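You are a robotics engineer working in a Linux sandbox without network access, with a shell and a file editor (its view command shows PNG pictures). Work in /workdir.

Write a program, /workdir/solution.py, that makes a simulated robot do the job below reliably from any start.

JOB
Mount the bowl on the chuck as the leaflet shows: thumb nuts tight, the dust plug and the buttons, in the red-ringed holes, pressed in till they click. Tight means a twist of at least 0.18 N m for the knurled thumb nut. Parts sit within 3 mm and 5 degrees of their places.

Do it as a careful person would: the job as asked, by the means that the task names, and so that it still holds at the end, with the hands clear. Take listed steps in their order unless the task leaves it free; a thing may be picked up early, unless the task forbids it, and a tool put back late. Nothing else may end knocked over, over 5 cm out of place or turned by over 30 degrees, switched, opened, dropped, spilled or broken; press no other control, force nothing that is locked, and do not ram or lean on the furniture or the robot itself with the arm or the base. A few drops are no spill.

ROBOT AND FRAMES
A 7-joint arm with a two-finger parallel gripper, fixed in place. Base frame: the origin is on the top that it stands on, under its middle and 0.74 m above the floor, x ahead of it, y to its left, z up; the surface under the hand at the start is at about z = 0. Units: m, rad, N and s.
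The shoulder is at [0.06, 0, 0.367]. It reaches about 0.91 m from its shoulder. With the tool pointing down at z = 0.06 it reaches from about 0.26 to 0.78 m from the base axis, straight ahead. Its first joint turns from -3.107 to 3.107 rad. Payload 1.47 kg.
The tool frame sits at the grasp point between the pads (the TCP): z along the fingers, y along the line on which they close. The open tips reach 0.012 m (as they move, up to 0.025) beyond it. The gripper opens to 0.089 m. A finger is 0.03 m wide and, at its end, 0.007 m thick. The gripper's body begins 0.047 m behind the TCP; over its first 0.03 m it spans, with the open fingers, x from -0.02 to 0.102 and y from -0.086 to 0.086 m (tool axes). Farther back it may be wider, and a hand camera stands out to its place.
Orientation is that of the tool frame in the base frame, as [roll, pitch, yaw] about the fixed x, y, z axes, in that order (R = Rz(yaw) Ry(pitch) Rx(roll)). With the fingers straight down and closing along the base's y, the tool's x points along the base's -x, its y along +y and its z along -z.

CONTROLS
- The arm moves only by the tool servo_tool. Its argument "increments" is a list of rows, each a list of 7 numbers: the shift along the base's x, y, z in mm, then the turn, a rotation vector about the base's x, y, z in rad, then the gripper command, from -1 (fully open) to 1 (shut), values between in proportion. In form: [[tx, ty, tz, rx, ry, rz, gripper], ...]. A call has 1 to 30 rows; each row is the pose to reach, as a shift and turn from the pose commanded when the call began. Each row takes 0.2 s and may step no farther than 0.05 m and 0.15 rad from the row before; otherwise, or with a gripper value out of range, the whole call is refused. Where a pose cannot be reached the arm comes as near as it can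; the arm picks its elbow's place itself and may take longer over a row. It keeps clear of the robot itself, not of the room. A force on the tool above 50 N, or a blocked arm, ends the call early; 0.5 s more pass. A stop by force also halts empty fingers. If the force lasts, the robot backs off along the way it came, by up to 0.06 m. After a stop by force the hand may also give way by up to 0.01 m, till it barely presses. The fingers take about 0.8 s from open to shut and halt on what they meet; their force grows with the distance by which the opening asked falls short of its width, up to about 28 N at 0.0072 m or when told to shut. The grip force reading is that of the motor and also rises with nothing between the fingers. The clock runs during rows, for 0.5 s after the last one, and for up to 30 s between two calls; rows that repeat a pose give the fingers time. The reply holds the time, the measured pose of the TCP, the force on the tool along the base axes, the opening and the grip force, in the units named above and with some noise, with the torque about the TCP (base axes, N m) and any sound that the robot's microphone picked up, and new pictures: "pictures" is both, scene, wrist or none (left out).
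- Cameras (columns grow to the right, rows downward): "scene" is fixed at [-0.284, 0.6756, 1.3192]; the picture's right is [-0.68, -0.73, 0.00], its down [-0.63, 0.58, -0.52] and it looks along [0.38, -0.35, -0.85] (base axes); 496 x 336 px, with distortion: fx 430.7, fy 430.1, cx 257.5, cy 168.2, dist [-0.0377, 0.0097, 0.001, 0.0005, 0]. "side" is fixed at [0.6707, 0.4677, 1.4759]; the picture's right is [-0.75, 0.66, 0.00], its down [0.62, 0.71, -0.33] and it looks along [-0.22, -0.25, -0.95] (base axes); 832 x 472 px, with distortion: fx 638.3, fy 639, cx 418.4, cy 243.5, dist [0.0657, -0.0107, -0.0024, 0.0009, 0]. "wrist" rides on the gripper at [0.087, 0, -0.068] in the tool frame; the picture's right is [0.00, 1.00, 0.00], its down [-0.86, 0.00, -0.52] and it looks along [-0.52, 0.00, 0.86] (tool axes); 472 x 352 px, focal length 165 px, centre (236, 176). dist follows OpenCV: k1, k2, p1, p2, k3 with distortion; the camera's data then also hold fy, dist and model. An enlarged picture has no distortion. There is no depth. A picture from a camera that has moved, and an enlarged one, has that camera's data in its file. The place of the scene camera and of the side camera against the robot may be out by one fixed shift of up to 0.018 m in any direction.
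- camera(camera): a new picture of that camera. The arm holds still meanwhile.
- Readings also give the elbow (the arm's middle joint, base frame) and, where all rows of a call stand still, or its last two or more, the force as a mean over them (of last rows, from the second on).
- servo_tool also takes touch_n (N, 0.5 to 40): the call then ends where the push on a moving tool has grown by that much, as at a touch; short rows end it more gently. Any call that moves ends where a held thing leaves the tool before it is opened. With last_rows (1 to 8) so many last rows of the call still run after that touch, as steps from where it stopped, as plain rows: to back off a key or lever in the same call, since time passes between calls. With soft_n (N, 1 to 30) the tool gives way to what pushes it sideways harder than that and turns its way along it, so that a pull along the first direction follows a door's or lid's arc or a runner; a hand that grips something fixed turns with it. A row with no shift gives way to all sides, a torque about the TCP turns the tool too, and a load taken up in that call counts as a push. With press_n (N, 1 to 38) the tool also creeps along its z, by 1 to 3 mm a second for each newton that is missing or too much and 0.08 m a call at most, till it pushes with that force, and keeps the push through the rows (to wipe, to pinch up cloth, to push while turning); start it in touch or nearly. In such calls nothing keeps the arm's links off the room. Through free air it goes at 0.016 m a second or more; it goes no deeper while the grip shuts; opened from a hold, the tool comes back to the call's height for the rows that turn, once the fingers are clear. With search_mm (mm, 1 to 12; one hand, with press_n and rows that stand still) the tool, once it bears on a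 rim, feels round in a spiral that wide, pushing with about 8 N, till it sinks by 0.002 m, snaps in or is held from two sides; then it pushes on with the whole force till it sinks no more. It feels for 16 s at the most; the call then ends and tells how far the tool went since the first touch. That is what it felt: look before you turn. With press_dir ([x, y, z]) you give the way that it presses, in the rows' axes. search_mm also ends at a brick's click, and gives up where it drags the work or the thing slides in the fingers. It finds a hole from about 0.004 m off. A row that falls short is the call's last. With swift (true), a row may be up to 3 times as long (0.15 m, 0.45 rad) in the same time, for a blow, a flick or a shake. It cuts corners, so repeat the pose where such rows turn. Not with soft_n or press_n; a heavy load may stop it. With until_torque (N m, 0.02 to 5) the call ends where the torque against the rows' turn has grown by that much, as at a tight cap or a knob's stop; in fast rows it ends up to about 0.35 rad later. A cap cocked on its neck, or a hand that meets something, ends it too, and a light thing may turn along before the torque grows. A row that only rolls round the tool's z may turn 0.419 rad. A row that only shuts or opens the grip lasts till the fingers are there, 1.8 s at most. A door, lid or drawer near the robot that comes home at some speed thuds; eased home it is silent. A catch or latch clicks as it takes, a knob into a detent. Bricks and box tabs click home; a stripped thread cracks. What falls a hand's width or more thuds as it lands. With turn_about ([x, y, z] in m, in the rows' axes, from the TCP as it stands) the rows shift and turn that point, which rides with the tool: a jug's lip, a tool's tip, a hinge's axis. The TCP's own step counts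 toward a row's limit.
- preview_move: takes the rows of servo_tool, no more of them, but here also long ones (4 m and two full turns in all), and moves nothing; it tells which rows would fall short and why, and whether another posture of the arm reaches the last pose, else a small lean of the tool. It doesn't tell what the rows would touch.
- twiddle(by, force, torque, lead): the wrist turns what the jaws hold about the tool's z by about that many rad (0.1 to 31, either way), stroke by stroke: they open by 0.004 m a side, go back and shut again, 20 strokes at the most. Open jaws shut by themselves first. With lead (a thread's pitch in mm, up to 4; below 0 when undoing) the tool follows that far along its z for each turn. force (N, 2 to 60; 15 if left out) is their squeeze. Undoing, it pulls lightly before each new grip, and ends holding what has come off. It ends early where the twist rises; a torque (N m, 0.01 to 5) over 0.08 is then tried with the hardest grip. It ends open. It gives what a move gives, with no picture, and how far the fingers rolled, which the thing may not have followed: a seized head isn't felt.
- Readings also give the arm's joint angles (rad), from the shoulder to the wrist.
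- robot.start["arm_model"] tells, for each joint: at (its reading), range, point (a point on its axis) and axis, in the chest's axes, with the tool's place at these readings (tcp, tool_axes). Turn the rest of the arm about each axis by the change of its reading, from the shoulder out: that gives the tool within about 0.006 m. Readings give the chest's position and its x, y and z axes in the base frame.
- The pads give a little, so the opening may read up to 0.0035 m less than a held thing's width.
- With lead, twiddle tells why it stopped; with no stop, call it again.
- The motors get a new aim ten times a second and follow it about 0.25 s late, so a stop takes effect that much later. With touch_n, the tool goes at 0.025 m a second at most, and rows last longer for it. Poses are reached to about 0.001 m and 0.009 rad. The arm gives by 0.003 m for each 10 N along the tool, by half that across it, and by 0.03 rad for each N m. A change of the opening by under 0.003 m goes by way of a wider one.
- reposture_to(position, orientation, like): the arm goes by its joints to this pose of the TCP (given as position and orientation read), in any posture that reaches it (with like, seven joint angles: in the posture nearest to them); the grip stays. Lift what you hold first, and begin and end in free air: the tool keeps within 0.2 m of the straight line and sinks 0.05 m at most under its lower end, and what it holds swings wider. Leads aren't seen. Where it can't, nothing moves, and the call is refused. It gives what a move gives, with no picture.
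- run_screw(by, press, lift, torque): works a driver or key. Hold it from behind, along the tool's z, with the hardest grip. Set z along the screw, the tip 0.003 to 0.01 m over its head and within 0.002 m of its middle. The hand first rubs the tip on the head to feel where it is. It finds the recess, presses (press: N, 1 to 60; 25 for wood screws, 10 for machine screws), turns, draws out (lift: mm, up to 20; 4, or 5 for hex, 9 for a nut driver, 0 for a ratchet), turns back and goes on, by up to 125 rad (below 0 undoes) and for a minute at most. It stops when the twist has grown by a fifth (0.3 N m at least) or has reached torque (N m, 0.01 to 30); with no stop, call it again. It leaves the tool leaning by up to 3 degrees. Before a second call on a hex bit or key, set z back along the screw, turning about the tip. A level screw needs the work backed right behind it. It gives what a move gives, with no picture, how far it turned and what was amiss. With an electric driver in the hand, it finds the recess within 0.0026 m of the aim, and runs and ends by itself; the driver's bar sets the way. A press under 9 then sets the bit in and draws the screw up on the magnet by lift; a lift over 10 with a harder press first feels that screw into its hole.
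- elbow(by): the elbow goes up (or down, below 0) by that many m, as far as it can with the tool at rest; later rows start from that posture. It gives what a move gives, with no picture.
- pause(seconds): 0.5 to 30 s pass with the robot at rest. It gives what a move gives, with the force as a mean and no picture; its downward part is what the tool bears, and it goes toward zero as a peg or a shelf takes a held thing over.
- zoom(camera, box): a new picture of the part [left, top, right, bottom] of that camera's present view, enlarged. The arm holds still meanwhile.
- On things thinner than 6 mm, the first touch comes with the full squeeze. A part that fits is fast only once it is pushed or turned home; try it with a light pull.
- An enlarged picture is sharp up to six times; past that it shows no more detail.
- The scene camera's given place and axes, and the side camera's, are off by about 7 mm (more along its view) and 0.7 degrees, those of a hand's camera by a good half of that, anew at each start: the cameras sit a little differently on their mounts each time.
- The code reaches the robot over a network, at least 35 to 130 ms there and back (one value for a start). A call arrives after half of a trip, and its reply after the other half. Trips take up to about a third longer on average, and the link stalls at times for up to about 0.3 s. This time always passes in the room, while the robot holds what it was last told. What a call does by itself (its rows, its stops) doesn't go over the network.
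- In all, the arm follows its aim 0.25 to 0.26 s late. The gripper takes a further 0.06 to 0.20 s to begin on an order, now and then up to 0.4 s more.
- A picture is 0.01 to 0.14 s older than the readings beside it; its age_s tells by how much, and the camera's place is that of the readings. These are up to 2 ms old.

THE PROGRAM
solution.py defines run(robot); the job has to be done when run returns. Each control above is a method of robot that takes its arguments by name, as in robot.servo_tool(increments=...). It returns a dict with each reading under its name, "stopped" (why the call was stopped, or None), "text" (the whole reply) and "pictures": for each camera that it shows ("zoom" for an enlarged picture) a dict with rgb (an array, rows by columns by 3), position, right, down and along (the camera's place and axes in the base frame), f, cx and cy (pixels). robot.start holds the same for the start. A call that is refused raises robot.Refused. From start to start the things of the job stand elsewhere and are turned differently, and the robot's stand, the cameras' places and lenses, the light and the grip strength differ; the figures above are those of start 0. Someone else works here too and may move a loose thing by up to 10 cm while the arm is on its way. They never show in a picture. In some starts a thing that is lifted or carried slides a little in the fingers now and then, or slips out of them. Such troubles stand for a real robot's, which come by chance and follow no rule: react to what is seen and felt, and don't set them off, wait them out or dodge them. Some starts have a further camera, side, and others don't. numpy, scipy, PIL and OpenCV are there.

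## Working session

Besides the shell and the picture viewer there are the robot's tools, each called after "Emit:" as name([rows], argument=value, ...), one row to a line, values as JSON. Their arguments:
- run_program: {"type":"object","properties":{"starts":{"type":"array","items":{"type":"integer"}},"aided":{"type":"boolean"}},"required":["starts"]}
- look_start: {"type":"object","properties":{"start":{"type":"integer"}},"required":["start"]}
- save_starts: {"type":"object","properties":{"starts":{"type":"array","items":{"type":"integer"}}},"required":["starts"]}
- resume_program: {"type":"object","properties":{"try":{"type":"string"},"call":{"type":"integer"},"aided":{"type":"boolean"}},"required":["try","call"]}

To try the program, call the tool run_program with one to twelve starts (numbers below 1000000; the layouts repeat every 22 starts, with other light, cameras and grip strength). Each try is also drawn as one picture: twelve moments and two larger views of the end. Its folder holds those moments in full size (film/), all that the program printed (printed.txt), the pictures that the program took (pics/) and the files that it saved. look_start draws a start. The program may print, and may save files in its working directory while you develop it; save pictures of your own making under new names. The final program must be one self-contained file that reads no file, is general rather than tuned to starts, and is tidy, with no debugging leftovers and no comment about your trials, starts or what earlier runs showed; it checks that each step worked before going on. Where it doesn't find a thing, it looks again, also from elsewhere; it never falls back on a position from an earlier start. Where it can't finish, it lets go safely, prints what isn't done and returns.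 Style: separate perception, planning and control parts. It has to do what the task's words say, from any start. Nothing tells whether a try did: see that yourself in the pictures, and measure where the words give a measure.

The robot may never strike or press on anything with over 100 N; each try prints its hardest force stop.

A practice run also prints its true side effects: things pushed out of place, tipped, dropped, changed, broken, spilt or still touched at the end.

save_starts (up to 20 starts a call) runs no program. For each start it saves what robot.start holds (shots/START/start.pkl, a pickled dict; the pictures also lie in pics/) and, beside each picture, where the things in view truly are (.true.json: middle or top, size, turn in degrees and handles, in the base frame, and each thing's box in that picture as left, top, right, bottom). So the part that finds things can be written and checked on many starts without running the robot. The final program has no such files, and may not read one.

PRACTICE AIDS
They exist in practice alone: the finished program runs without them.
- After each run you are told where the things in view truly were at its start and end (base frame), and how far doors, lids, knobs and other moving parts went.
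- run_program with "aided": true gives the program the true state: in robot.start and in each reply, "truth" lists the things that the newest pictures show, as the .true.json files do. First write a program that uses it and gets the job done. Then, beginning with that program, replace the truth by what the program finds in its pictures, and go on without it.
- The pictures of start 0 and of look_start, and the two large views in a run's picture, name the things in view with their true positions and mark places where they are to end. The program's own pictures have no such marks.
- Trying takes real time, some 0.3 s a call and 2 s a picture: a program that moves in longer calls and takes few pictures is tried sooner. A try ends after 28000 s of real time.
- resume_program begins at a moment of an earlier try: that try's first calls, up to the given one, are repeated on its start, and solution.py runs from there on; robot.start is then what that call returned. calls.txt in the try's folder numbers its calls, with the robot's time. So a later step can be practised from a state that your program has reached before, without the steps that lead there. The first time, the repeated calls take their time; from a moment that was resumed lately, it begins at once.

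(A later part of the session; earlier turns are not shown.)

```bash
cd /workdir && wc -l src/*.py && cat mk.sh && cat src/a_shapes.py
```

```text
  319 src/a_shapes.py
  172 src/b_view.py
  274 src/b_view2.py
  225 src/c_plan.py
  304 src/c_plan2.py
  144 src/d_arm.py
  513 src/e_job.py
 1951 total
#!/bin/bash
cd /workdir
if [ "$1" = final ]; then cat src/[a-e]_*.py > solution.py
else cat src/[a-e]_*.py > solution.py; cat devx.py "$@" > tmp/x.py; sed '/^#DEVX/{r tmp/x.py
d}' dev.py >> solution.py; fi
python -c "compile(open('solution.py').read(),'s','exec')" && wc -l solution.py; python -m pyflakes solution.py 2>/dev/null | grep -v redefinition | head
"""Mount the bowl on the chuck as the leaflet shows.

The order of work is: dust plug, four jaws, four thumb nuts, eight buttons, bowl.
The file has four parts: shapes, perception, planning and control.
Poses are 4 x 4 matrices in the base frame; units are m, rad and N.
"""
import collections
import contextlib
import functools
import itertools
import re
from dataclasses import dataclass, replace

import cv2
import numpy as np
from scipy.optimize import least_squares
from scipy.spatial.transform import Rotation

# =============================================================================
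# Shapes: poses, solids, and the measures of the robot and of the parts
# =============================================================================

UP = np.array([0.0, 0.0, 1.0])


def pose(position=(0, 0, 0), rotvec=(0, 0, 0)):
    matrix = np.eye(4)
    matrix[:3, :3] = Rotation.from_rotvec(np.array(rotvec, float)).as_matrix()
    matrix[:3, 3] = position
    return matrix


def shift(x=0.0, y=0.0, z=0.0):
    return pose((x, y, z))


def spin(angle):
    return pose(rotvec=(0, 0, angle))


def pitch(angle):
    return pose(rotvec=(0, angle, 0))


def apply(matrix, points):
    return np.asarray(points, float) @ matrix[:3, :3].T + matrix[:3, 3]


def wrap(angle):
    return (angle + np.pi) % (2 * np.pi) - np.pi


def polar(radius, angle):
    return np.stack([radius * np.cos(angle), radius * np.sin(angle)], -1)


def bearing(vector):
    return np.arctan2(vector[1], vector[0])


def pose_gap(start, goal):
    """Shift and rotation vector, in base axes, that lead from one pose to another."""
    turn = Rotation.from_matrix(goal[:3, :3] @ start[:3, :3].T).as_rotvec()
    return goal[:3, 3] - start[:3, 3], turn


def tool_down(heading, tilt=0.0):
    """Fingers down with the camera's side at `heading`; `tilt` swings the tips that way."""
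    return spin(heading) @ pitch(-tilt) @ np.diag([1.0, -1.0, -1.0, 1.0])


def lathe(*profile):
    """Points on the circles of a turned shape, given as (radius, z) pairs."""
    angles = np.linspace(0, 2 * np.pi, 32, endpoint=False)
    return np.vstack([np.c_[polar(radius, angles), np.full(32, z)] for radius, z in profile])


def prism(corners, height):
    return np.array([(x, y, z) for x, y in corners for z in (0, height)])


class Solid:
    """A box (three half sizes) or a cylinder along its z (radius and half length)."""

    def __init__(self, frame, half):
        self.frame, self.half = frame, np.array(half, float)
        self.inverse = np.linalg.inv(frame)
        self.top = frame[2, 3] + np.abs(frame[2, :3]) @ (half if len(half) == 3 else (half[0], *half))

    def distance(self, points):
        x, y, z = np.abs(self.inverse[:3, :3] @ np.reshape(points, (-1, 3)).T + self.inverse[:3, 3:])
        local = (x, y, z) if len(self.half) == 3 else (np.sqrt(x * x + y * y), z)
        beyond = np.array(local) - self.half[:, None]
        distance = np.sqrt((np.maximum(beyond, 0) ** 2).sum(0)) + np.minimum(beyond.max(0), 0)
        return distance.reshape(np.shape(points)[:-1])

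    def outline(self):
        """Points whose convex hull is the solid, close enough together to be clipped."""
        if len(self.half) == 2:
            heights = np.linspace(-self.half[1], self.half[1], int(self.half[1] / 0.02) + 2)
            return apply(self.frame, lathe(*[(self.half[0], z) for z in heights]))
        ticks = [np.linspace(-half, half, int(half / 0.02) + 2) for half in self.half]
        return apply(self.frame, list(itertools.product(*ticks)))


def box(frame, low, high):
    low, high = np.array(low), np.array(high)
    return Solid(frame @ shift(*(low + high) / 2), (high - low) / 2)


def cylinder(frame, radius, bottom, top):
    return Solid(frame @ shift(z=(bottom + top) / 2), (radius, (top - bottom) / 2))


# The robot.
ARM_FOOT = np.array([0.06, 0.0])
FULL_OPENING = 0.0889
PAD_HALF_WIDTH = 0.015
CAMERA_ON_TOOL = np.array([0.087, 0.0, -0.068])
PINCH = shift(z=0.018)
STAND = [
    box(shift(), (-0.137, -0.131, 0.06), (0.136, 0.216, 0.10)),
    cylinder(shift(), 0.125, 0.0, 0.06),
    cylinder(shift(*ARM_FOOT), 0.064, 0.10, 0.13),
    cylinder(shift(*ARM_FOOT), 0.052, 0.10, 0.28),
    cylinder(shift(-0.105, 0.18), 0.04, 0.10, 0.13),
    cylinder(shift(-0.105, 0.18), 0.023, 0.10, 0.82),
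    cylinder(shift(-0.095, 0.18), 0.07, 0.80, 0.93),
]
# Balls that cover the arm when it points straight up: link, x, y, z, radius.
ARM_BALLS = np.array([
    (0, 0.06, 0, 0.30, 0.05), (0, 0.06, 0, 0.367, 0.056),
    (1, 0.06, 0.08, 0.367, 0.055), (1, 0.06, 0.08, 0.43, 0.05), (1, 0.06, 0.06, 0.485, 0.05),
    (1, 0.06, 0.01, 0.52, 0.05), (1, 0.06, 0, 0.57, 0.047),
    (2, 0.075, 0.01, 0.61, 0.05), (2, 0.1125, 0.025, 0.66, 0.052),
    (3, 0.1125, -0.075, 0.66, 0.056), (3, 0.08, -0.08, 0.71, 0.052),
    (3, 0.045, -0.055, 0.755, 0.05), (3, 0.035, 0, 0.785, 0.045), (3, 0.035, 0, 0.83, 0.043),
    (4, 0.035, -0.01, 0.875, 0.04), (4, 0.035, -0.04, 0.915, 0.035),
    (4, 0.035, -0.055, 0.96, 0.035), (4, 0.035, -0.04, 1.0, 0.047),
    (5, 0.035, 0.02, 1.0, 0.05), (5, -0.041, 0, 0.99, 0.05), (5, -0.041, 0, 1.05, 0.047),
    (6, -0.041, 0, 1.09, 0.045),
])


def tip_reach(opening):
    """How far the fingertips stand beyond the TCP at this opening."""
    return 0.055 * np.sqrt(1 - ((opening - 0.018) / 0.11) ** 2) - 0.0299


def hand_balls(opening):
    """Balls (x, y, z, radius) that cover the gripper and its camera, in the tool frame."""
    tip, balls = tip_reach(opening), []
    for side in (-1, 1):
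        for back, thick in ((0, 0.007), (0.008, 0.007), (0.016, 0.012), (0.026, 0.013), (0.038, 0.014)):
            for x, y in itertools.product(np.linspace(-PAD_HALF_WIDTH, PAD_HALF_WIDTH, 4), (0, thick)):
                balls.append((x, side * (opening / 2 + y), tip - back, 0))
        balls += [(0, side * y, z, radius) for y, z, radius in (
            (opening / 2 + 0.014, tip - 0.048, 0.015), (opening / 2 + 0.028, tip - 0.064, 0.016),
            (0.39 * opening + 0.043, -0.033 - 0.43 * opening, 0.013), (opening / 4 + 0.034, tip / 2 - 0.075, 0.017),
            (0.012, -0.067, 0.024), (0.03, -0.067, 0.024), (0.021, -0.10, 0.036), (0.014, -0.135, 0.041),
            (0.046, -0.167, 0.012))]
        balls += [(x, side * y, z, radius) for x, y, z, radius in (
            (-0.016, 0.043, -0.052, 0.008), (0.016, 0.043, -0.052, 0.008),
            (-0.051, 0.013, -0.087, 0.007), (-0.051, 0.013, -0.115, 0.007), (-0.038, 0.005, -0.10, 0.02),
            (0.075, 0.011, -0.066, 0.014), (0.094, 0.011, -0.08, 0.014), (0.085, 0.011, -0.095, 0.014))]
    balls.append((0.055, 0, -0.11, 0.022))
    return np.array(balls)


def hand_pieces(opening):
    """Convex sets of points that cover what the hand camera sees of the gripper."""
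    balls, cube = hand_balls(opening), np.array(list(itertools.product((-1, 1), repeat=3)))
    corners = balls[:, None, :3] + np.maximum(0.85 * balls[:, None, 3:], 0.0015) * cube
    fingers = [corners[(balls[:, 3] == 0) & (side * balls[:, 1] > 0)].reshape(-1, 3) for side in (-1, 1)]
    return fingers + list(corners[(balls[:, 3] > 0) & (balls[:, 0] == 0)])


# The chuck, about its middle on the table, with x along a slide.
BOARD_RADIUS, BOARD_TOP = 0.125, 0.016
SCREW_CIRCLE, SCREW_HEAD = 0.110, 0.004
CHUCK_FACE, SLIDE_TOP, JAW_TOP = 0.080, 0.088, 0.098
PIN_AT, STUD_AT, STUD_TOP = 0.024, 0.046, 0.110


def chuck_solids(frame):
    """The chuck without any of the loose parts."""
    solids = [cylinder(frame, BOARD_RADIUS, 0, BOARD_TOP), cylinder(frame, 0.058, 0, CHUCK_FACE)]
    for quarter in range(4):
        slide = frame @ spin(quarter * np.pi / 2)
        solids += [box(slide, (0.017, -0.011, 0.07), (0.063, 0.011, SLIDE_TOP)),
                   cylinder(slide @ shift(STUD_AT), 0.004, SLIDE_TOP, STUD_TOP),
                   cylinder(slide @ shift(0.108), 0.011, 0, SLIDE_TOP)]
    return solids


LEAFLET_WIDTH = 0.45


def leaflet_solids(frame):
    """The tent card; its frame lies in the middle of the front foot, with x leading into it."""
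    half = LEAFLET_WIDTH / 2 + 0.01
    return [box(frame @ pitch(0.55), (0, -half, 0), (0.06, half, 0.32)),
            box(frame, (0.11, -half, 0), (0.22, half, 0.17))]


@dataclass(eq=False)
class Kind:
    """A sort of loose thing. Its frame has z up as it is to be mounted, and z = 0 at its foot."""

    name: str
    count: int
    surface: str
    pieces: list                  # convex sets of points
    width: float = 0.0            # between the fingers
    tips_at: float = 0.0          # height of the fingertips in the grasp
    leans: tuple = (0.0,)         # tilts of the tool with which it can be mounted
    is_round: bool = True
    topples: bool = False
    taper: float = 0.0            # slope of its side
    clicks: bool = False
    lead_in: float = 0.0          # how far over its seat it first meets the chuck

    @property
    def height(self):
        return max(piece[:, 2].max() for piece in self.pieces)

    @property
    def radius(self):
        return max(np.linalg.norm(piece[:, :2], axis=1).max() for piece in self.pieces)

    def rest(self, stance):
        """Its pose over the spot where it rests; lying, its top points along x."""
        if stance == "upright":
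            return shift()
        if stance == "inverted":
            return shift(z=self.height) @ pitch(np.pi)
        lying = pitch(np.pi / 2 - self.taper) @ shift(z=-self.pieces[-1][:, 2].mean())
        return shift(z=-apply(lying, self.pieces[-1])[:, 2].min()) @ lying

    def solids(self, frame):
        if self.is_round:
            return [cylinder(frame, piece[:, 0].max(), piece[:, 2].min(), piece[:, 2].max())
                    for piece in self.pieces]
        return [box(frame, piece.min(0), piece.max(0)) for piece in self.pieces]


# A jaw's frame lies at the middle of its outline, with x from the tongue outward.
JAW_AT = 0.069
JAW_HOLES = np.r_[[(PIN_AT, 0), (STUD_AT, 0)],
                  [polar(radius, side * np.pi / 8) for radius in (0.0895, 0.0735, 0.1055) for side in (-1, 1)]]
JAW_HOLES = np.c_[JAW_HOLES - (JAW_AT, 0), np.full(8, 0.010)]
RED_HOLES = JAW_HOLES[2:4]
JAW_TONGUE = np.array([(0.016, -0.011), (0.02, -0.015), (0.06, -0.015), (0.06, 0.015), (0.02, 0.015), (0.016, 0.011)])
JAW_PLATE = np.r_[[(0.06, 0.0436), (0.06, -0.0436)], polar(0.122, np.radians(np.arange(-36, 37, 9)))]

PLUG_STEM, BUTTON_PIN, BUTTON_CAP, THREAD_PITCH = 0.012, 0.009, 0.0037, 0.0015
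HOLE_RADIUS, RING_RADIUS, NUT_BORE, NUT_FOOT = 0.0033, 0.00625, 0.0036, 0.007
LEANS = (0.0, 0.2, -0.2, 0.35, -0.35, 0.5)
PLUG = Kind("dust plug", 1, "red", width=0.025, tips_at=0.025, leans=LEANS, topples=True, clicks=True, lead_in=PLUG_STEM, pieces=[
    lathe((0.0075, 0), (0.0088, 0.002), (0.0088, 0.012)), lathe((0.0125, 0.012), (0.0125, 0.040))])
JAW = Kind("jaw", 4, "steel", width=0.030, tips_at=0.002, leans=LEANS[:5], is_round=False, lead_in=STUD_TOP - SLIDE_TOP, pieces=[
    prism(JAW_TONGUE - (JAW_AT, 0), 0.010), prism(JAW_PLATE - (JAW_AT, 0), 0.010)])
NUT = Kind("thumb nut", 4, "brass", width=0.026, tips_at=0.007, topples=True, lead_in=STUD_TOP - JAW_TOP, pieces=[
    lathe((NUT_FOOT, 0), (0.0127, 0.0055)), lathe((0.0127, 0.0055), (0.0127, 0.017), (0.012, 0.018))])
BUTTON = Kind("button", 8, "black", width=0.0185, tips_at=0.0135, leans=LEANS, topples=True, taper=0.05, clicks=True, lead_in=BUTTON_PIN, pieces=[
    lathe((0.002, 0), (0.003, 0.001), (0.003, 0.009)),
    lathe((0.0086, 0.009), (0.0088, 0.012), (0.0095, 0.0265), (0.008, 0.029))])
BOWL = Kind("bowl", 1, "cherry", width=0.050, tips_at=0.0605, leans=LEANS, lead_in=0.02, pieces=[
    lathe((0.078, 0), (0.0772, 0.015), (0.0705, 0.03)), lathe((0.0705, 0.03), (0.055, 0.046)),
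    lathe((0.055, 0.046), (0.025, 0.059)), lathe((0.025, 0.059), (0.025, 0.070))])
PEG_BOARD = Kind("peg board", 1, "wood", is_round=False, pieces=[
    prism(itertools.product((-0.128, 0.128), (-0.048, 0.048)), 0.018)])
PARTS = (PLUG, JAW, NUT, BUTTON, BOWL)
KINDS = (*PARTS, PEG_BOARD)


@dataclass(eq=False)
class Thing:
    """A loose thing as last seen: the spot where it rests, and how."""

    kind: Kind
    spot: np.ndarray
    stance: str = "upright"
    blur: float = 1.0             # size of a pixel at the thing, in the picture that placed it
    askew: bool = False           # leaning on its cone
    failures: int = 0
    moves: int = 0                # how often it was put elsewhere without being turned

    @property
    def frame(self):
        return self.spot @ self.kind.rest(self.stance)

    @property
    def heading(self):
        return bearing(self.spot[:, 0])

    @property
    def middle(self):
        return apply(self.frame, (0, 0, self.kind.height / 2))

    def adopt(self, sighting):
        self.spot, self.stance, self.blur, self.askew = sighting.spot, sighting.stance, sighting.blur, sighting.askew

    def pieces(self):
        return [apply(self.frame, piece) for piece in self.kind.pieces]

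    def solids(self):
        return self.kind.solids(self.frame)


def seats_on(chuck):
    """Every part where it belongs on the chuck, in the leaflet's order."""
    slides = [chuck @ spin(quarter * np.pi / 2) for quarter in range(4)]
    jaws = [slide @ shift(JAW_AT, 0, SLIDE_TOP) for slide in slides]
    return ([Thing(PLUG, chuck @ shift(z=CHUCK_FACE - PLUG_STEM))]
            + [Thing(JAW, jaw) for jaw in jaws]
            + [Thing(NUT, slide @ shift(STUD_AT, 0, JAW_TOP)) for slide in slides]
            + [Thing(BUTTON, jaw @ shift(*hole - BUTTON_PIN * UP)) for jaw in jaws for hole in RED_HOLES]
            + [Thing(BOWL, chuck @ shift(z=JAW_TOP))])
```

```bash
cd /workdir && cat src/c_plan.py
```

```text
# =============================================================================
# Planning: postures, clearances, routes and grasps
# =============================================================================

class Chain:
    """Forward and inverse kinematics of the arm, for many postures at once."""

    ROLL_JOINTS = [0, 2, 4, 6]

    def __init__(self, start):
        model, chest = start["arm_model"], np.array(start["chest position"])
        self.low, self.high = np.array(model["range"]).T
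        self._describe(np.array(model["axis"]), np.array(model["point"]) + chest)
        tool = shift(*(model["tcp"] + chest))
        tool[:3, :3] = Rotation.from_matrix(np.array(model["tool_axes"]).T).as_matrix()
        upright = self.links(-np.array([model["at"]]))[0]
        self._describe(np.einsum("jab,jb->ja", upright[:, :3, :3], self.axes),
                       np.array([apply(link, point) for link, point in zip(upright, self.points)]))
        self.tool = upright[-1] @ tool

    def _describe(self, axes, points):
        self.axes, self.points = axes / np.linalg.norm(axes, axis=1, keepdims=True), points
        self.cross = np.cross(np.eye(3), self.axes[:, None])

    def links(self, postures):
        """The motion of each link away from the upright posture: (postures, 7, 4, 4)."""
        angle = postures[:, :, None, None]
        turn = np.eye(3) + np.sin(angle) * self.cross + (1 - np.cos(angle)) * (self.cross @ self.cross)
        motion = np.zeros((len(postures), 7, 4, 4))
        motion[..., :3, :3], motion[..., 3, 3] = turn, 1
        motion[..., :3, 3] = self.points - np.einsum("njab,jb->nja", turn, self.points)
        for joint in range(1, 7):
            motion[:, joint] = motion[:, joint - 1] @ motion[:, joint]
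        return motion

    def tool_poses(self, postures):
        return self.links(np.atleast_2d(postures))[:, -1] @ self.tool

    def solve(self, goals, seeds):
        """The postures next to the seeds that reach the goal poses, and which of them do."""
        postures = np.array(seeds, float)
        goals = np.broadcast_to(goals, (len(postures), 4, 4))
        busy = np.arange(len(postures))
        for _ in range(45):
            links = self.links(postures[busy])
            tool = links[:, -1] @ self.tool
            turn = Rotation.from_matrix(goals[busy, :3, :3] @ tool[:, :3, :3].transpose(0, 2, 1))
            error = np.hstack([goals[busy, :3, 3] - tool[:, :3, 3], 0.3 * turn.as_rotvec()])
            axes = np.einsum("njab,jb->nja", links[..., :3, :3], self.axes)
            points = np.einsum("njab,jb->nja", links[..., :3, :3], self.points) + links[..., :3, 3]
            jacobian = np.concatenate([np.cross(axes, tool[:, None, :3, 3] - points), 0.3 * axes], -1)
            gram = jacobian.transpose(0, 2, 1) @ jacobian + 2e-4 * np.eye(6)
            step = (jacobian @ np.linalg.solve(gram, error[..., None]))[..., 0]
            postures[busy] += step / np.maximum(1, np.abs(step).max(1, keepdims=True) / 0.5)
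            busy = busy[np.abs(error).max(1) > 2e-4]
            if not len(busy):
                break
        reached = np.ones(len(postures), bool)
        reached[busy] = False
        return postures, reached

    def room_to_limits(self, postures):
        return np.minimum(postures - self.low, self.high - postures).min(-1)

    def postures_for(self, goals, unusual):
        """Postures within the joint ranges that reach the goals, and the goal of each.

        The usual posture has the elbow over the line to the hand and the wrist not turned over."""
        each = 48 if unusual else 1
        owners = np.repeat(np.arange(len(goals)), each)
        goals = np.asarray(goals)[owners]
        wrist = (goals[:, :2, 3] - 0.25 * goals[:, :2, 2] - ARM_FOOT).T
        lean = 2.2 * (np.linalg.norm(wrist, axis=0) - 0.4)
        seeds = np.zeros((len(goals), 7))
        seeds[:, 0], seeds[:, 1], seeds[:, 3], seeds[:, 5] = bearing(wrist), lean, 2 - np.maximum(lean, 0), 1
        if unusual:
            seeds += np.random.default_rng(0).uniform(-1, 1, seeds.shape) * (1.6, 1.0, 1.5, 0.5, 3.1, 0, 0)
            seeds[:, 5] = np.cos(seeds[:, 4])
        offset = self.tool_poses(seeds)[:, :3, :3].transpose(0, 2, 1) @ goals[:, :3, :3]
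        seeds[:, 6] = np.arctan2(offset[:, 1, 0] - offset[:, 0, 1], offset[:, 0, 0] + offset[:, 1, 1])
        postures, reached = self.solve(goals, seeds)
        postures[:, self.ROLL_JOINTS] = wrap(postures[:, self.ROLL_JOINTS])
        keep = reached & (self.room_to_limits(postures) > 0.06) & (np.abs(postures[:, 2]) < 2)
        return postures[keep], owners[keep]


def carried(tools, balls):
    """The centres of balls that ride on the tool, for each of its poses."""
    return balls[:, :3] @ tools[:, :3, :3].transpose(0, 2, 1) + tools[:, None, :3, 3]


def lowest(tools, balls):
    return (carried(tools, balls)[..., 2] - balls[:, 3]).min(1)


class Space:
    """The solids of the room, and the room that they leave to the hand and the arm."""

    FAR = 0.03

    def __init__(self, chain, solids, walls):
        self.chain, self.solids, self.walls = chain, solids, walls
        self.links = ARM_BALLS[:, 0].astype(int)

    def _gaps(self, centres, radii, solids):
        """Per row of balls, the least distance to the solids and the walls, up to FAR."""
        gaps = np.full(len(centres), self.FAR)
        middle = centres.mean(1)
        extent = (np.sqrt(((centres - middle[:, None]) ** 2) @ np.ones(3)) + radii).max(1) + self.FAR
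        bottom = (centres[..., 2] - radii).min(1) - self.FAR
        for solid in solids:
            near = np.nonzero((solid.distance(middle) < extent) & (solid.top > bottom))[0]
            if len(near):
                gaps[near] = np.minimum(gaps[near], (solid.distance(centres[near]) - radii).min(1))
        for normal, offset in self.walls:
            gaps = np.minimum(gaps, (offset - centres[..., :2] @ normal - radii).min(1))
        return gaps

    def hand_gaps(self, tools, balls):
        """Clearance of balls that ride on the tool from all but the table."""
        return self._gaps(carried(tools, balls), balls[:, 3], self.solids + STAND)

    def arm_gaps(self, postures, balls):
        """Clearance of the arm's links from the room, the stand and the arm itself."""
        links = self.chain.links(postures)
        motion, radii = links[:, self.links], ARM_BALLS[:, 4]
        centres = np.einsum("nkab,kb->nka", motion[..., :3, :3], ARM_BALLS[:, 1:4]) + motion[..., :3, 3]
        moving, inner, outer = self.links >= 1, self.links <= 1, self.links >= 4
        gaps = self._gaps(centres[:, moving], radii[moving] + 0.01, self.solids)
        gaps = np.minimum(gaps, self._gaps(centres[:, moving], radii[moving], STAND[:3] + STAND[4:]))
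        gaps = np.minimum(gaps, self._gaps(centres[:, outer], radii[outer], STAND[3:4]))
        gaps = np.minimum(gaps, (centres[..., 2] - radii).min(1) - 0.005)
        tools, coarse = links[:, -1] @ self.chain.tool, balls[balls[:, 3] > 0]
        ends, sizes = np.concatenate([centres[:, outer], carried(tools, coarse)], 1), np.r_[radii[outer], coarse[:, 3]]
        apart = np.linalg.norm(ends[:, :, None] - centres[:, None, inner], axis=-1)
        return np.minimum(gaps, (apart - sizes[:, None] - radii[inner]).min((1, 2)))

    def gaps(self, postures, balls):
        """Clearance of the whole robot, with what it holds."""
        tools = self.chain.tool_poses(postures)
        return np.min([self.hand_gaps(tools, balls), lowest(tools, balls), self.arm_gaps(postures, balls)], 0)


class Router:
    """Finds a way through joint space that keeps the robot clear and the hand low."""

    MARGIN = 0.022
    CEILING = 0.5
    LEVERS = np.array([0.6, 0.6, 0.45, 0.5, 0.3, 0.3, 0.13])

    def __init__(self, space, balls, start, goal):
        self.space, self.chain, self.balls = space, space.chain, balls
        self.ends = np.array([start, goal])
        self.end_gaps = space.gaps(self.ends, balls)

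    @classmethod
    def length(cls, first, second):
        return np.linalg.norm((first - second) * cls.LEVERS, axis=-1)

    def is_free(self, first, second):
        """Whether the straight way keeps the margin, which may shrink to that of the route's ends."""
        postures = np.linspace(first, second, int(self.length(first, second) / 0.015) + 2)
        if self.chain.tool_poses(postures)[1:-1, 2, 3].max(initial=0) > self.CEILING:
            return False
        asked = self.end_gaps - 0.002 + 0.1 * self.length(postures[:, None], self.ends)
        asked = np.minimum(self.MARGIN, asked.min(1))
        return all((self.space.gaps(postures[part], self.balls) >= asked[part]).all()
                   for part in (slice(None, None, -5), slice(None)))

    def find(self):
        """The postures to pass, the goal last; None where there is no way."""
        start, goal = self.ends
        if self.is_free(start, goal):
            return self._split([start, goal])
        drawn_in = [np.array([end[0], -0.45, 0, 2.5, 0, np.pi - 2.05, end[6]]) for end in self.ends]
        for middle, level in itertools.product(([], drawn_in), (0.16, 0.22, 0.3, 0.37)):
            tools = self.chain.tool_poses(self.ends)
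            tools[:, 2, 3] = np.maximum(tools[:, 2, 3], level)
            raised, reached = self.chain.solve(tools, self.ends)
            usable = reached & (self.chain.room_to_limits(raised) > 0.02)
            first, last = np.where(usable[:, None], raised, self.ends)
            route = [start, first, *middle, last, goal]
            if all(self.is_free(*leg) for leg in zip(route, route[1:])):
                return self._split(self._shorten(route))
        route = self._grow_trees()
        return route and self._split(self._shorten(route))

    def _shorten(self, route):
        if len(route) <= 2:
            return route
        ahead = next((i for i in range(len(route) - 1, 1, -1) if self.is_free(route[0], route[i])), 1)
        return [route[0]] + self._shorten(route[ahead:])

    def _split(self, route):
        """The route after its start, in legs on which the tool keeps near the straight line."""
        stops = []
        for first, second in zip(route, route[1:]):
            way = self.chain.tool_poses(np.linspace(first, second, 9))[:, :3, 3]
            stray = np.linalg.norm(way - np.linspace(way[0], way[-1], 9), axis=1).max()
            if stray > 0.12 or way[:, 2].min() < min(way[0, 2], way[-1, 2]) - 0.03:
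                stops += self._split([first, (first + second) / 2, second])
            else:
                stops.append(second)
        return stops

    def _grow_trees(self):
        """Grows random trees from both ends till they meet."""
        random = np.random.default_rng(0)
        trees = [[[end]] for end in self.ends]
        for attempt in range(700):
            own, other = trees[attempt % 2], trees[1 - attempt % 2]
            aim = self.ends[0] + random.random() * (self.ends[1] - self.ends[0])
            aim = aim + random.normal(0, 0.3 + attempt / 700, 7)
            aim = np.clip(aim, self.chain.low + 0.06, self.chain.high - 0.06)
            branch = min(own, key=lambda path: self.length(path[-1], aim))
            aim = branch[-1] + (aim - branch[-1]) * min(1, 0.25 / self.length(branch[-1], aim))
            if self.is_free(branch[-1], aim):
                own.append(branch + [aim])
                meeting = min(other, key=lambda path: self.length(path[-1], aim))
                if self.is_free(aim, meeting[-1]):
                    route = own[-1] + meeting[::-1]
                    return route if attempt % 2 == 0 else route[::-1]
        return None
```

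```bash
cd /workdir && cat src/c_plan2.py
```

```text
TIP_CLEARANCE = 0.0025
TONGUE_SITE = shift(0.0415 - JAW_AT)
WING_WIDTH = 0.061
WING_SITES = [shift(0.0905 - JAW_AT, y) @ spin(turn) for y in (-0.033, 0.033) for turn in (np.pi / 2, -np.pi / 2)]


@dataclass(eq=False)
class Hold:
    """A way to hold a part: the tool's pose in the part's frame, and what the part can do from there."""

    kind: Kind
    tool: np.ndarray
    width: float
    cost: float
    ends: str = "seated"          # or the stance in which it is put back on the table
    hangs: bool = False           # it has tipped in the fingers, by a quarter turn at the most

    def overhang(self):
        """The level vector from the fingertips to the part's far end, in the part's frame."""
        along = np.cross(self.tool[:3, 1], UP)
        reaches = (np.vstack(self.kind.pieces) - (self.tool @ PINCH)[:3, 3]) @ along
        return along * reaches[np.abs(reaches).argmax()]

    def balls(self):
        """Balls that cover the shut hand and the part, in the tool frame."""
        points = np.vstack([piece[::4 if self.kind.is_round else 1] for piece in self.kind.pieces])
        points = np.vstack([points, (points + np.roll(points, 2, 0)) / 2])
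        if self.hangs:
            points = np.vstack([points, points * 0.5 - np.linalg.norm(self.overhang()) * UP])
        points = apply(np.linalg.inv(self.tool), points)
        return np.vstack([hand_balls(self.width), np.c_[points, np.full(len(points), 0.0005)]])


def holding_pose(kind, width, lean, rests):
    """The tool's pose in a part's frame, as deep as leaves the fingertips clear of what the part rests on.

    Rests, the present one first, count in quarter turns from upright: 1 and -1 are lying, 2 is inverted."""
    turned, tip = tool_down(0, lean), tip_reach(width)
    corners = apply(turned, [(-PAD_HALF_WIDTH, 0, tip), (PAD_HALF_WIDTH, 0, tip)])
    tilt = wrap(lean - rests[0] * np.pi / 2)
    pinch = apply(turned, (-0.008 * np.clip(tilt / 0.6, -1, 1) * kind.is_round, 0, tip - 0.008))
    x, z = -pinch[0], kind.pieces[-1][:, 2].mean() - pinch[2]
    if 0 in rests:
        z = (TIP_CLEARANCE if any(rests) else kind.tips_at) - corners[:, 2].min()
    if 2 in rests:
        z = kind.height - TIP_CLEARANCE - corners[:, 2].max()
    for side in {1, -1} & set(rests):
        x = side * (kind.radius - TIP_CLEARANCE - (side * corners[:, 0]).max())
    return shift(x, 0, z) @ turned


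def holds_to_mount(kind):
    """Holds on an upright part with which it can go to its seat. A jaw is held by its tongue."""
    sites = [(TONGUE_SITE, 0), (TONGUE_SITE @ spin(np.pi), 1.5)] if kind is JAW else [(shift(), 0)]
    return [Hold(kind, site @ holding_pose(kind, kind.width, lean, [0]), kind.width, cost + 2 * abs(lean))
            for site, cost in sites for lean in kind.leans]


def holds_to_turn(kind, stance):
    """Holds with which a fallen part can be put down a quarter turn nearer to upright."""
    if stance == "upright":
        return []
    ends, steep, flat = ("upright", [1, 0], [-1, 0]) if stance == "lying" else ("lying", [2, 1], [2, -1])
    return [Hold(kind, holding_pose(kind, kind.width, tilt + rest * np.pi / 2, rests), kind.width, cost, ends)
            for tilt in (-0.4, -0.47) for rests, rest, cost in ((steep, steep[0], 0), (flat, flat[1], 1.5))]


def holds_to_move(kind, stance):
    """Holds with which a part can be put elsewhere on the table as it stands."""
    if kind is JAW:
        return [replace(hold, cost=4 + hold.cost / 3, ends=stance) for hold in holds_to_mount(kind)] + [
            Hold(kind, site @ holding_pose(kind, WING_WIDTH, lean, [0]), WING_WIDTH, 5 + 2 * abs(lean), stance)
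            for site in WING_SITES for lean in (0, 0.25, -0.25)]
    holds = []
    for rest in {"upright": [0], "lying": [1, -1], "inverted": [2]}[stance]:
        for tilt in (-0.3, 0, 0.25, 0.5, 0.7, 0.9, 1.05, 1.15):
            tool = holding_pose(kind, kind.width, tilt + rest * np.pi / 2, [rest])
            for off in (0, 0.008, -0.008) if abs(tilt) < 0.4 and kind.topples else (0,):
                aside = shift(z=off) if stance == "lying" else shift(off)
                holds.append(Hold(kind, aside @ tool, kind.width, 4 + abs(tilt) + 60 * abs(off), stance))
    if stance == "lying":
        middle = apply(kind.rest(stance), (0, 0, kind.height / 2))
        endwise = shift(middle[0], 0, tip_reach(kind.height) + TIP_CLEARANCE) @ tool_down(np.pi / 2)
        holds.append(Hold(kind, np.linalg.inv(kind.rest(stance)) @ endwise, kind.height, 6, stance))
    return holds


@dataclass(eq=False)
class Way:
    """Poses that the tool passes in straight lines: in from free air, to the goal in the middle, and out again."""

    poses: np.ndarray
    cost: float
    hold: Hold = None
    opening: float = FULL_OPENING
    thing: Thing = None           # the part as it stands at the goal
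    rolls: bool = False           # the wrist needs room to roll both ways at the goal
    posture: np.ndarray = None    # at the first pose

    @property
    def goal(self):
        return self.poses[len(self.poses) // 2]


def aimed_at(target, heading, tilt, ray, distance):
    """The tool's pose at which its camera sees the target so far off, `ray` away from the fingers' direction."""
    sight = distance * np.array([-np.sin(ray), 0, np.cos(ray)])
    return shift(*target) @ tool_down(heading, tilt) @ shift(*-(CAMERA_ON_TOOL + sight))


class Planner:
    """Chooses viewpoints, holds and ways that keep the robot clear of the scene."""

    FLOOR = 0.075                 # routes stay above this, as loose things may have been moved
    HOVER, HOVER_ON_CHUCK = 0.10, 0.145
    SHOVE = 0.035

    def __init__(self, chain, scene):
        self.chain, self.scene = chain, scene
        self.spoilt = []          # goals at which something went wrong

    def space(self, without=None, floor=False):
        solids = self.scene.solids(without) + [cylinder(shift(), 1.5, 0, self.FLOOR)] * floor
        return Space(self.chain, solids, self.scene.table.walls())

    def route(self, start, goal, balls):
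        return Router(self.space(floor=True), balls, start, goal).find()

    def followable(self, ways, posture, balls, without=None):
        """The ways that the arm can follow, each with a posture to begin in; the best first."""
        if not ways:
            return []
        space = self.space(without)
        ways = sorted((replace(way, cost=way.cost + self._doubt(way)) for way in ways), key=lambda way: way.cost)
        poses = np.array([way.poses for way in ways])
        usual, unusual = self.chain.postures_for(poses[:, 0], False), self.chain.postures_for(poses[:40, 0], True)
        near, reached = self.chain.solve(poses[:40, 0], np.tile(posture, (len(poses[:40]), 1)))
        firsts = np.vstack([usual[0], unusual[0], near[reached]])
        owners = np.concatenate([usual[1], unusual[1], np.nonzero(reached)[0]])
        if not len(firsts):
            return []
        postures, gaps, room = firsts, np.inf, np.inf
        for step in range(poses.shape[1]):
            postures, reached = self.chain.solve(poses[owners, step], postures)
            gaps = np.minimum(gaps, np.where(reached, space.arm_gaps(postures, balls), -1))
            room = np.minimum(room, np.minimum(self.chain.room_to_limits(postures), postures[:, 3] - 0.45))
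        costs = np.array([way.cost for way in ways])[owners] + 0.6 * Router.length(firsts, posture)
        costs += 50 * np.maximum(0.025 - gaps, 0) + 4 * np.maximum(0.3 - room, 0)
        costs += 0.5 * np.abs(firsts[:, 2]) + 0.3 * np.abs(firsts[:, 4])
        costs += 2 * np.maximum(np.abs(firsts[:, 6]) - 1.2, 0) * np.array([way.rolls for way in ways])[owners]
        order = [index for index in np.argsort(costs) if gaps[index] > 0.003 and room[index] > 0.06]
        return [replace(ways[owners[index]], cost=costs[index], posture=firsts[index]) for index in order]

    def _doubt(self, way):
        """The added cost of a way for its likeness to those that went wrong."""
        gaps = [np.linalg.norm(pose_gap(way.goal, goal), axis=1) for goal in self.spoilt]
        return sum(4 * max(1 - move / 0.03 - turn / 0.8, 0) for move, turn in gaps)

    def viewpoints(self, target, distance, posture, without=None, unlike=None):
        """Poses from which the hand camera sees a point: from above, or from another side than `unlike`."""
        choices = np.array(list(itertools.product(
            np.radians(np.arange(0, 360, 24)), (0, 0.35, 0.7, 1.0), (0.03, 0.5), distance + np.array([0, 0.08, 0.2]))))
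        tools = np.array([aimed_at(target, *choice) for choice in choices])
        _, tilts, rays, distances = choices.T
        sights = (target - (tools @ np.r_[CAMERA_ON_TOOL, 1])[:, :3]) / distances[:, None]
        costs = 5 * (distances - distance) + 0.3 * tilts + np.abs(tilts - rays) * (1.5 if unlike is None else 0.3)
        if unlike is not None:
            costs += 6 * np.maximum(0.55 - np.arccos(np.clip(sights @ unlike, -1, 1)), 0)
        along = np.linspace(0.02, distance, 20)
        lines = target - along[:, None] * sights[:, None]
        beside = np.min([solid.distance(lines) for solid in self.scene.solids(without) + STAND], (0, 2))
        costs += 150 * np.maximum(0.02 - beside, 0)
        balls = hand_balls(FULL_OPENING)
        gaps = self.space(floor=True).hand_gaps(tools, balls)
        ways = [Way(tool[None], cost) for tool, cost, gap, free in zip(tools, costs, gaps, beside)
                if gap > 0.015 and free > 0]
        return self.followable(ways, posture, balls)

    def _legs(self, space, goals, balls, sidesteps, height):
        """For each goal, the roomiest way up to free air by one of the sidesteps.

        Gives the ways' poses, their room at the goal and at their tightest, and their costs."""
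        options = []
        for sidestep in sidesteps:
            near, hover = goals.copy(), goals.copy()
            near[:, :3, 3] += sidestep
            hover[:, :3, 3] = near[:, :3, 3] + np.maximum(height - lowest(near, balls), 0.005)[:, None] * UP
            passed = np.concatenate([np.linspace(goals, near, 7), np.linspace(near, hover, 6)[1:]])
            gaps = space.hand_gaps(passed.reshape(-1, 4, 4), balls).reshape(len(passed), -1)
            costs = 200 * np.maximum(0.012 - gaps.min(0), 0) + 10 * np.linalg.norm((near - goals)[:, :2, 3], axis=1)
            options.append((np.stack([goals, near, hover], 1), gaps[0], gaps.min(0), costs))
        best = np.argmin([costs for *_, costs in options], 0), np.arange(len(goals))
        return [np.array(column)[best] for column in zip(*options)]

    def _ways(self, thing, hold, purpose):
        """The ways to a part's place with this hold: to "take" it, to "leave" it there, or to "seat" it."""
        space = self.space(thing)
        turns = [0] if not thing.kind.is_round else [0, np.pi] if thing.stance == "lying" else np.radians(np.arange(0, 360, 15))
        goals = np.array([thing.frame @ spin(turn) @ hold.tool for turn in turns])
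        hand = hand_balls(hold.width + 0.007)
        goals = goals[(space.hand_gaps(goals, hand) > 0.001) & (lowest(goals, hand[hand[:, 3] > 0]) > 0.003)
                      & (goals[:, 2, 2] < -0.2)]
        if not len(goals):
            return []
        outward = np.r_[polar(1, bearing(thing.spot[:2, 3])), 0.3]
        backs = (0.04, 0.08) if purpose == "take" else ()
        height = self.HOVER_ON_CHUCK if purpose == "seat" else self.HOVER
        loaded, at_goal, tightest, loaded_costs = self._legs(
            space, goals, hold.balls(), [0.04 * UP] + [back * outward for back in backs], height)
        can_carry = tightest > np.minimum(at_goal, 0.002) - 0.001
        if purpose == "seat":
            loaded_costs, can_carry = 0, True
        ways = {}
        for spare, narrow in ((0.016, 0.0), (0.007, 0.7)):
            opening = hold.width + spare
            empty, _, tightest, costs = self._legs(
                space, goals, hand_balls(opening), [0.04 * UP] + [-back * goals[:, :3, 2] for back in backs], height)
            costs += hold.cost + narrow + 0.3 * loaded_costs
            inward, away = (empty, loaded) if purpose == "take" else (loaded, empty)
            for index in np.nonzero((tightest > 0.001) & can_carry)[0]:
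                if index not in ways or costs[index] < ways[index].cost:
                    ways[index] = Way(np.concatenate([inward[index, :0:-1], away[index]]), costs[index], hold,
                                      opening, thing, rolls=purpose == "seat" and thing.kind is NUT)
        return list(ways.values())

    def _best_ways(self, things, holds, purpose, posture):
        ways = [way for thing in things for hold in holds for way in self._ways(thing, hold, purpose)]
        return self.followable(ways, posture, hand_balls(holds[0].width + 0.016), things[0]) if ways else []

    def free_spots(self, thing):
        """Places in easy reach with much room round them, the best first and well apart."""
        points = self.scene.table.points[::4, ::4].reshape(-1, 3)
        radius = np.linalg.norm(points[:, :2] - ARM_FOOT, axis=1)
        usable = (self.scene.table.inside(points) > 0.12) & (radius > 0.3) & (radius < 0.68)
        points, radius = points[usable], radius[usable]
        room = np.min([solid.distance(points + 0.01 * UP) for solid in self.scene.solids(thing) + STAND], 0)
        room -= thing.kind.radius
        costs = 30 * np.maximum(0.09 - room, 0) + 4 * np.abs(radius - 0.45)
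        costs += np.linalg.norm(points - thing.spot[:3, 3], axis=1) + 10 * (room < 0.02)
        costs += 3 * (np.linalg.norm(points - thing.spot[:3, 3], axis=1) < 0.03) * (thing.failures > 0)
        spots = []
        for _ in range(4):
            spots.append(points[costs.argmin()])
            costs[np.linalg.norm(points - spots[-1], axis=1) < 0.09] = np.inf
        return spots

    def put_down(self, thing, hold, posture):
        """Ways to put a held part on a free spot of the table."""
        turns = [0] if hold.kind.is_round and hold.ends != "lying" else np.radians(np.arange(-125, 126, 25))
        for spot in self.free_spots(thing):
            outward = shift(*spot) @ spin(bearing(spot[:2] - ARM_FOOT))
            places = [Thing(hold.kind, outward @ spin(turn), hold.ends) for turn in turns]
            ways = self._best_ways(places, [hold], "leave", posture)
            if ways:
                return ways
        return []

    def seat(self, seat, holds, posture):
        return self._best_ways([seat], [hold for hold in holds if not hold.hangs], "seat", posture)

    def take(self, thing, seat, posture):
        """Ways to take a part: straight to its seat if that is easy, else to stand better on the table."""
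        holds = holds_to_turn(thing.kind, thing.stance)
        if seat is not None and thing.stance == "upright":
            costs = {}
            for way in self.seat(seat, holds_to_mount(thing.kind), posture):
                costs.setdefault(way.hold, way.cost)
            holds = [replace(hold, cost=cost - min(costs.values())) for hold, cost in costs.items()]
        ways = self._best_ways([thing], holds, "take", posture)
        if not ways or (ways[0].cost > 5 and not thing.moves):
            ways += self._best_ways([thing], holds_to_move(thing.kind, thing.stance), "take", posture)
        return sorted(ways, key=lambda way: way.cost)

    def shoves(self, thing, posture):
        """Ways to push a hemmed-in part toward more room with the shut fingertips."""
        space, balls, points = self.space(thing), hand_balls(0), np.vstack(thing.pieces())
        part = np.c_[points[::3], np.zeros(len(points[::3]))]
        ways = []
        for heading in np.radians(np.arange(0, 360, 15)):
            course = shift(*thing.middle[:2]) @ spin(heading)
            stroke = self.SHOVE * course[:3, 0]
            room = space.hand_gaps(np.array([shift(*share * stroke) for share in np.linspace(0, 1, 6)]), part)
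            if room.min() < min(room[0], 0.001) - 0.001 or self.scene.table.inside(thing.middle + stroke) < 0.04:
                continue
            behind = apply(np.linalg.inv(course), points)[:, 0].min() - 0.013
            for aside, side, tilt in itertools.product((0, -0.007, 0.007, -0.013, 0.013), (-1, 1), (0, 0.3, 0.6, 0.9)):
                tool = tool_down(side * np.pi / 2, tilt)
                tips = apply(tool, (0, 0, tip_reach(0)))
                start = course @ shift(behind, aside - tips[1], TIP_CLEARANCE - lowest(tool[None], balls)[0]) @ tool
                cost = 100 * (Space.FAR - room[-1]) + 40 * abs(aside) + 0.5 * tilt
                ways.append(Way(np.array([start, shift(*stroke + 0.005 * course[:3, 0]) @ start]), cost, opening=0.0))
        strokes = np.array([np.linspace(*way.poses, 6) for way in ways]).reshape(-1, 4, 4)
        ways = [way for way, gaps in zip(ways, space.hand_gaps(strokes, balls).reshape(-1, 6)) if gaps.min() > 0.0015]
        if not ways:
            return []
        ends = np.array([way.poses for way in ways]).reshape(-1, 4, 4)
        legs, _, tightest, costs = self._legs(space, ends, balls, [0.04 * UP, -0.06 * ends[:, :3, 2]], self.HOVER)
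        return self.followable([
            replace(way, poses=np.concatenate([inward[::-1], away]), cost=way.cost + 0.3 * cost.sum())
            for way, (inward, away), gaps, cost in zip(
                ways, legs.reshape(-1, 2, 3, 4, 4), tightest.reshape(-1, 2), costs.reshape(-1, 2))
            if gaps.min() > 0.001], posture, balls, thing)
```

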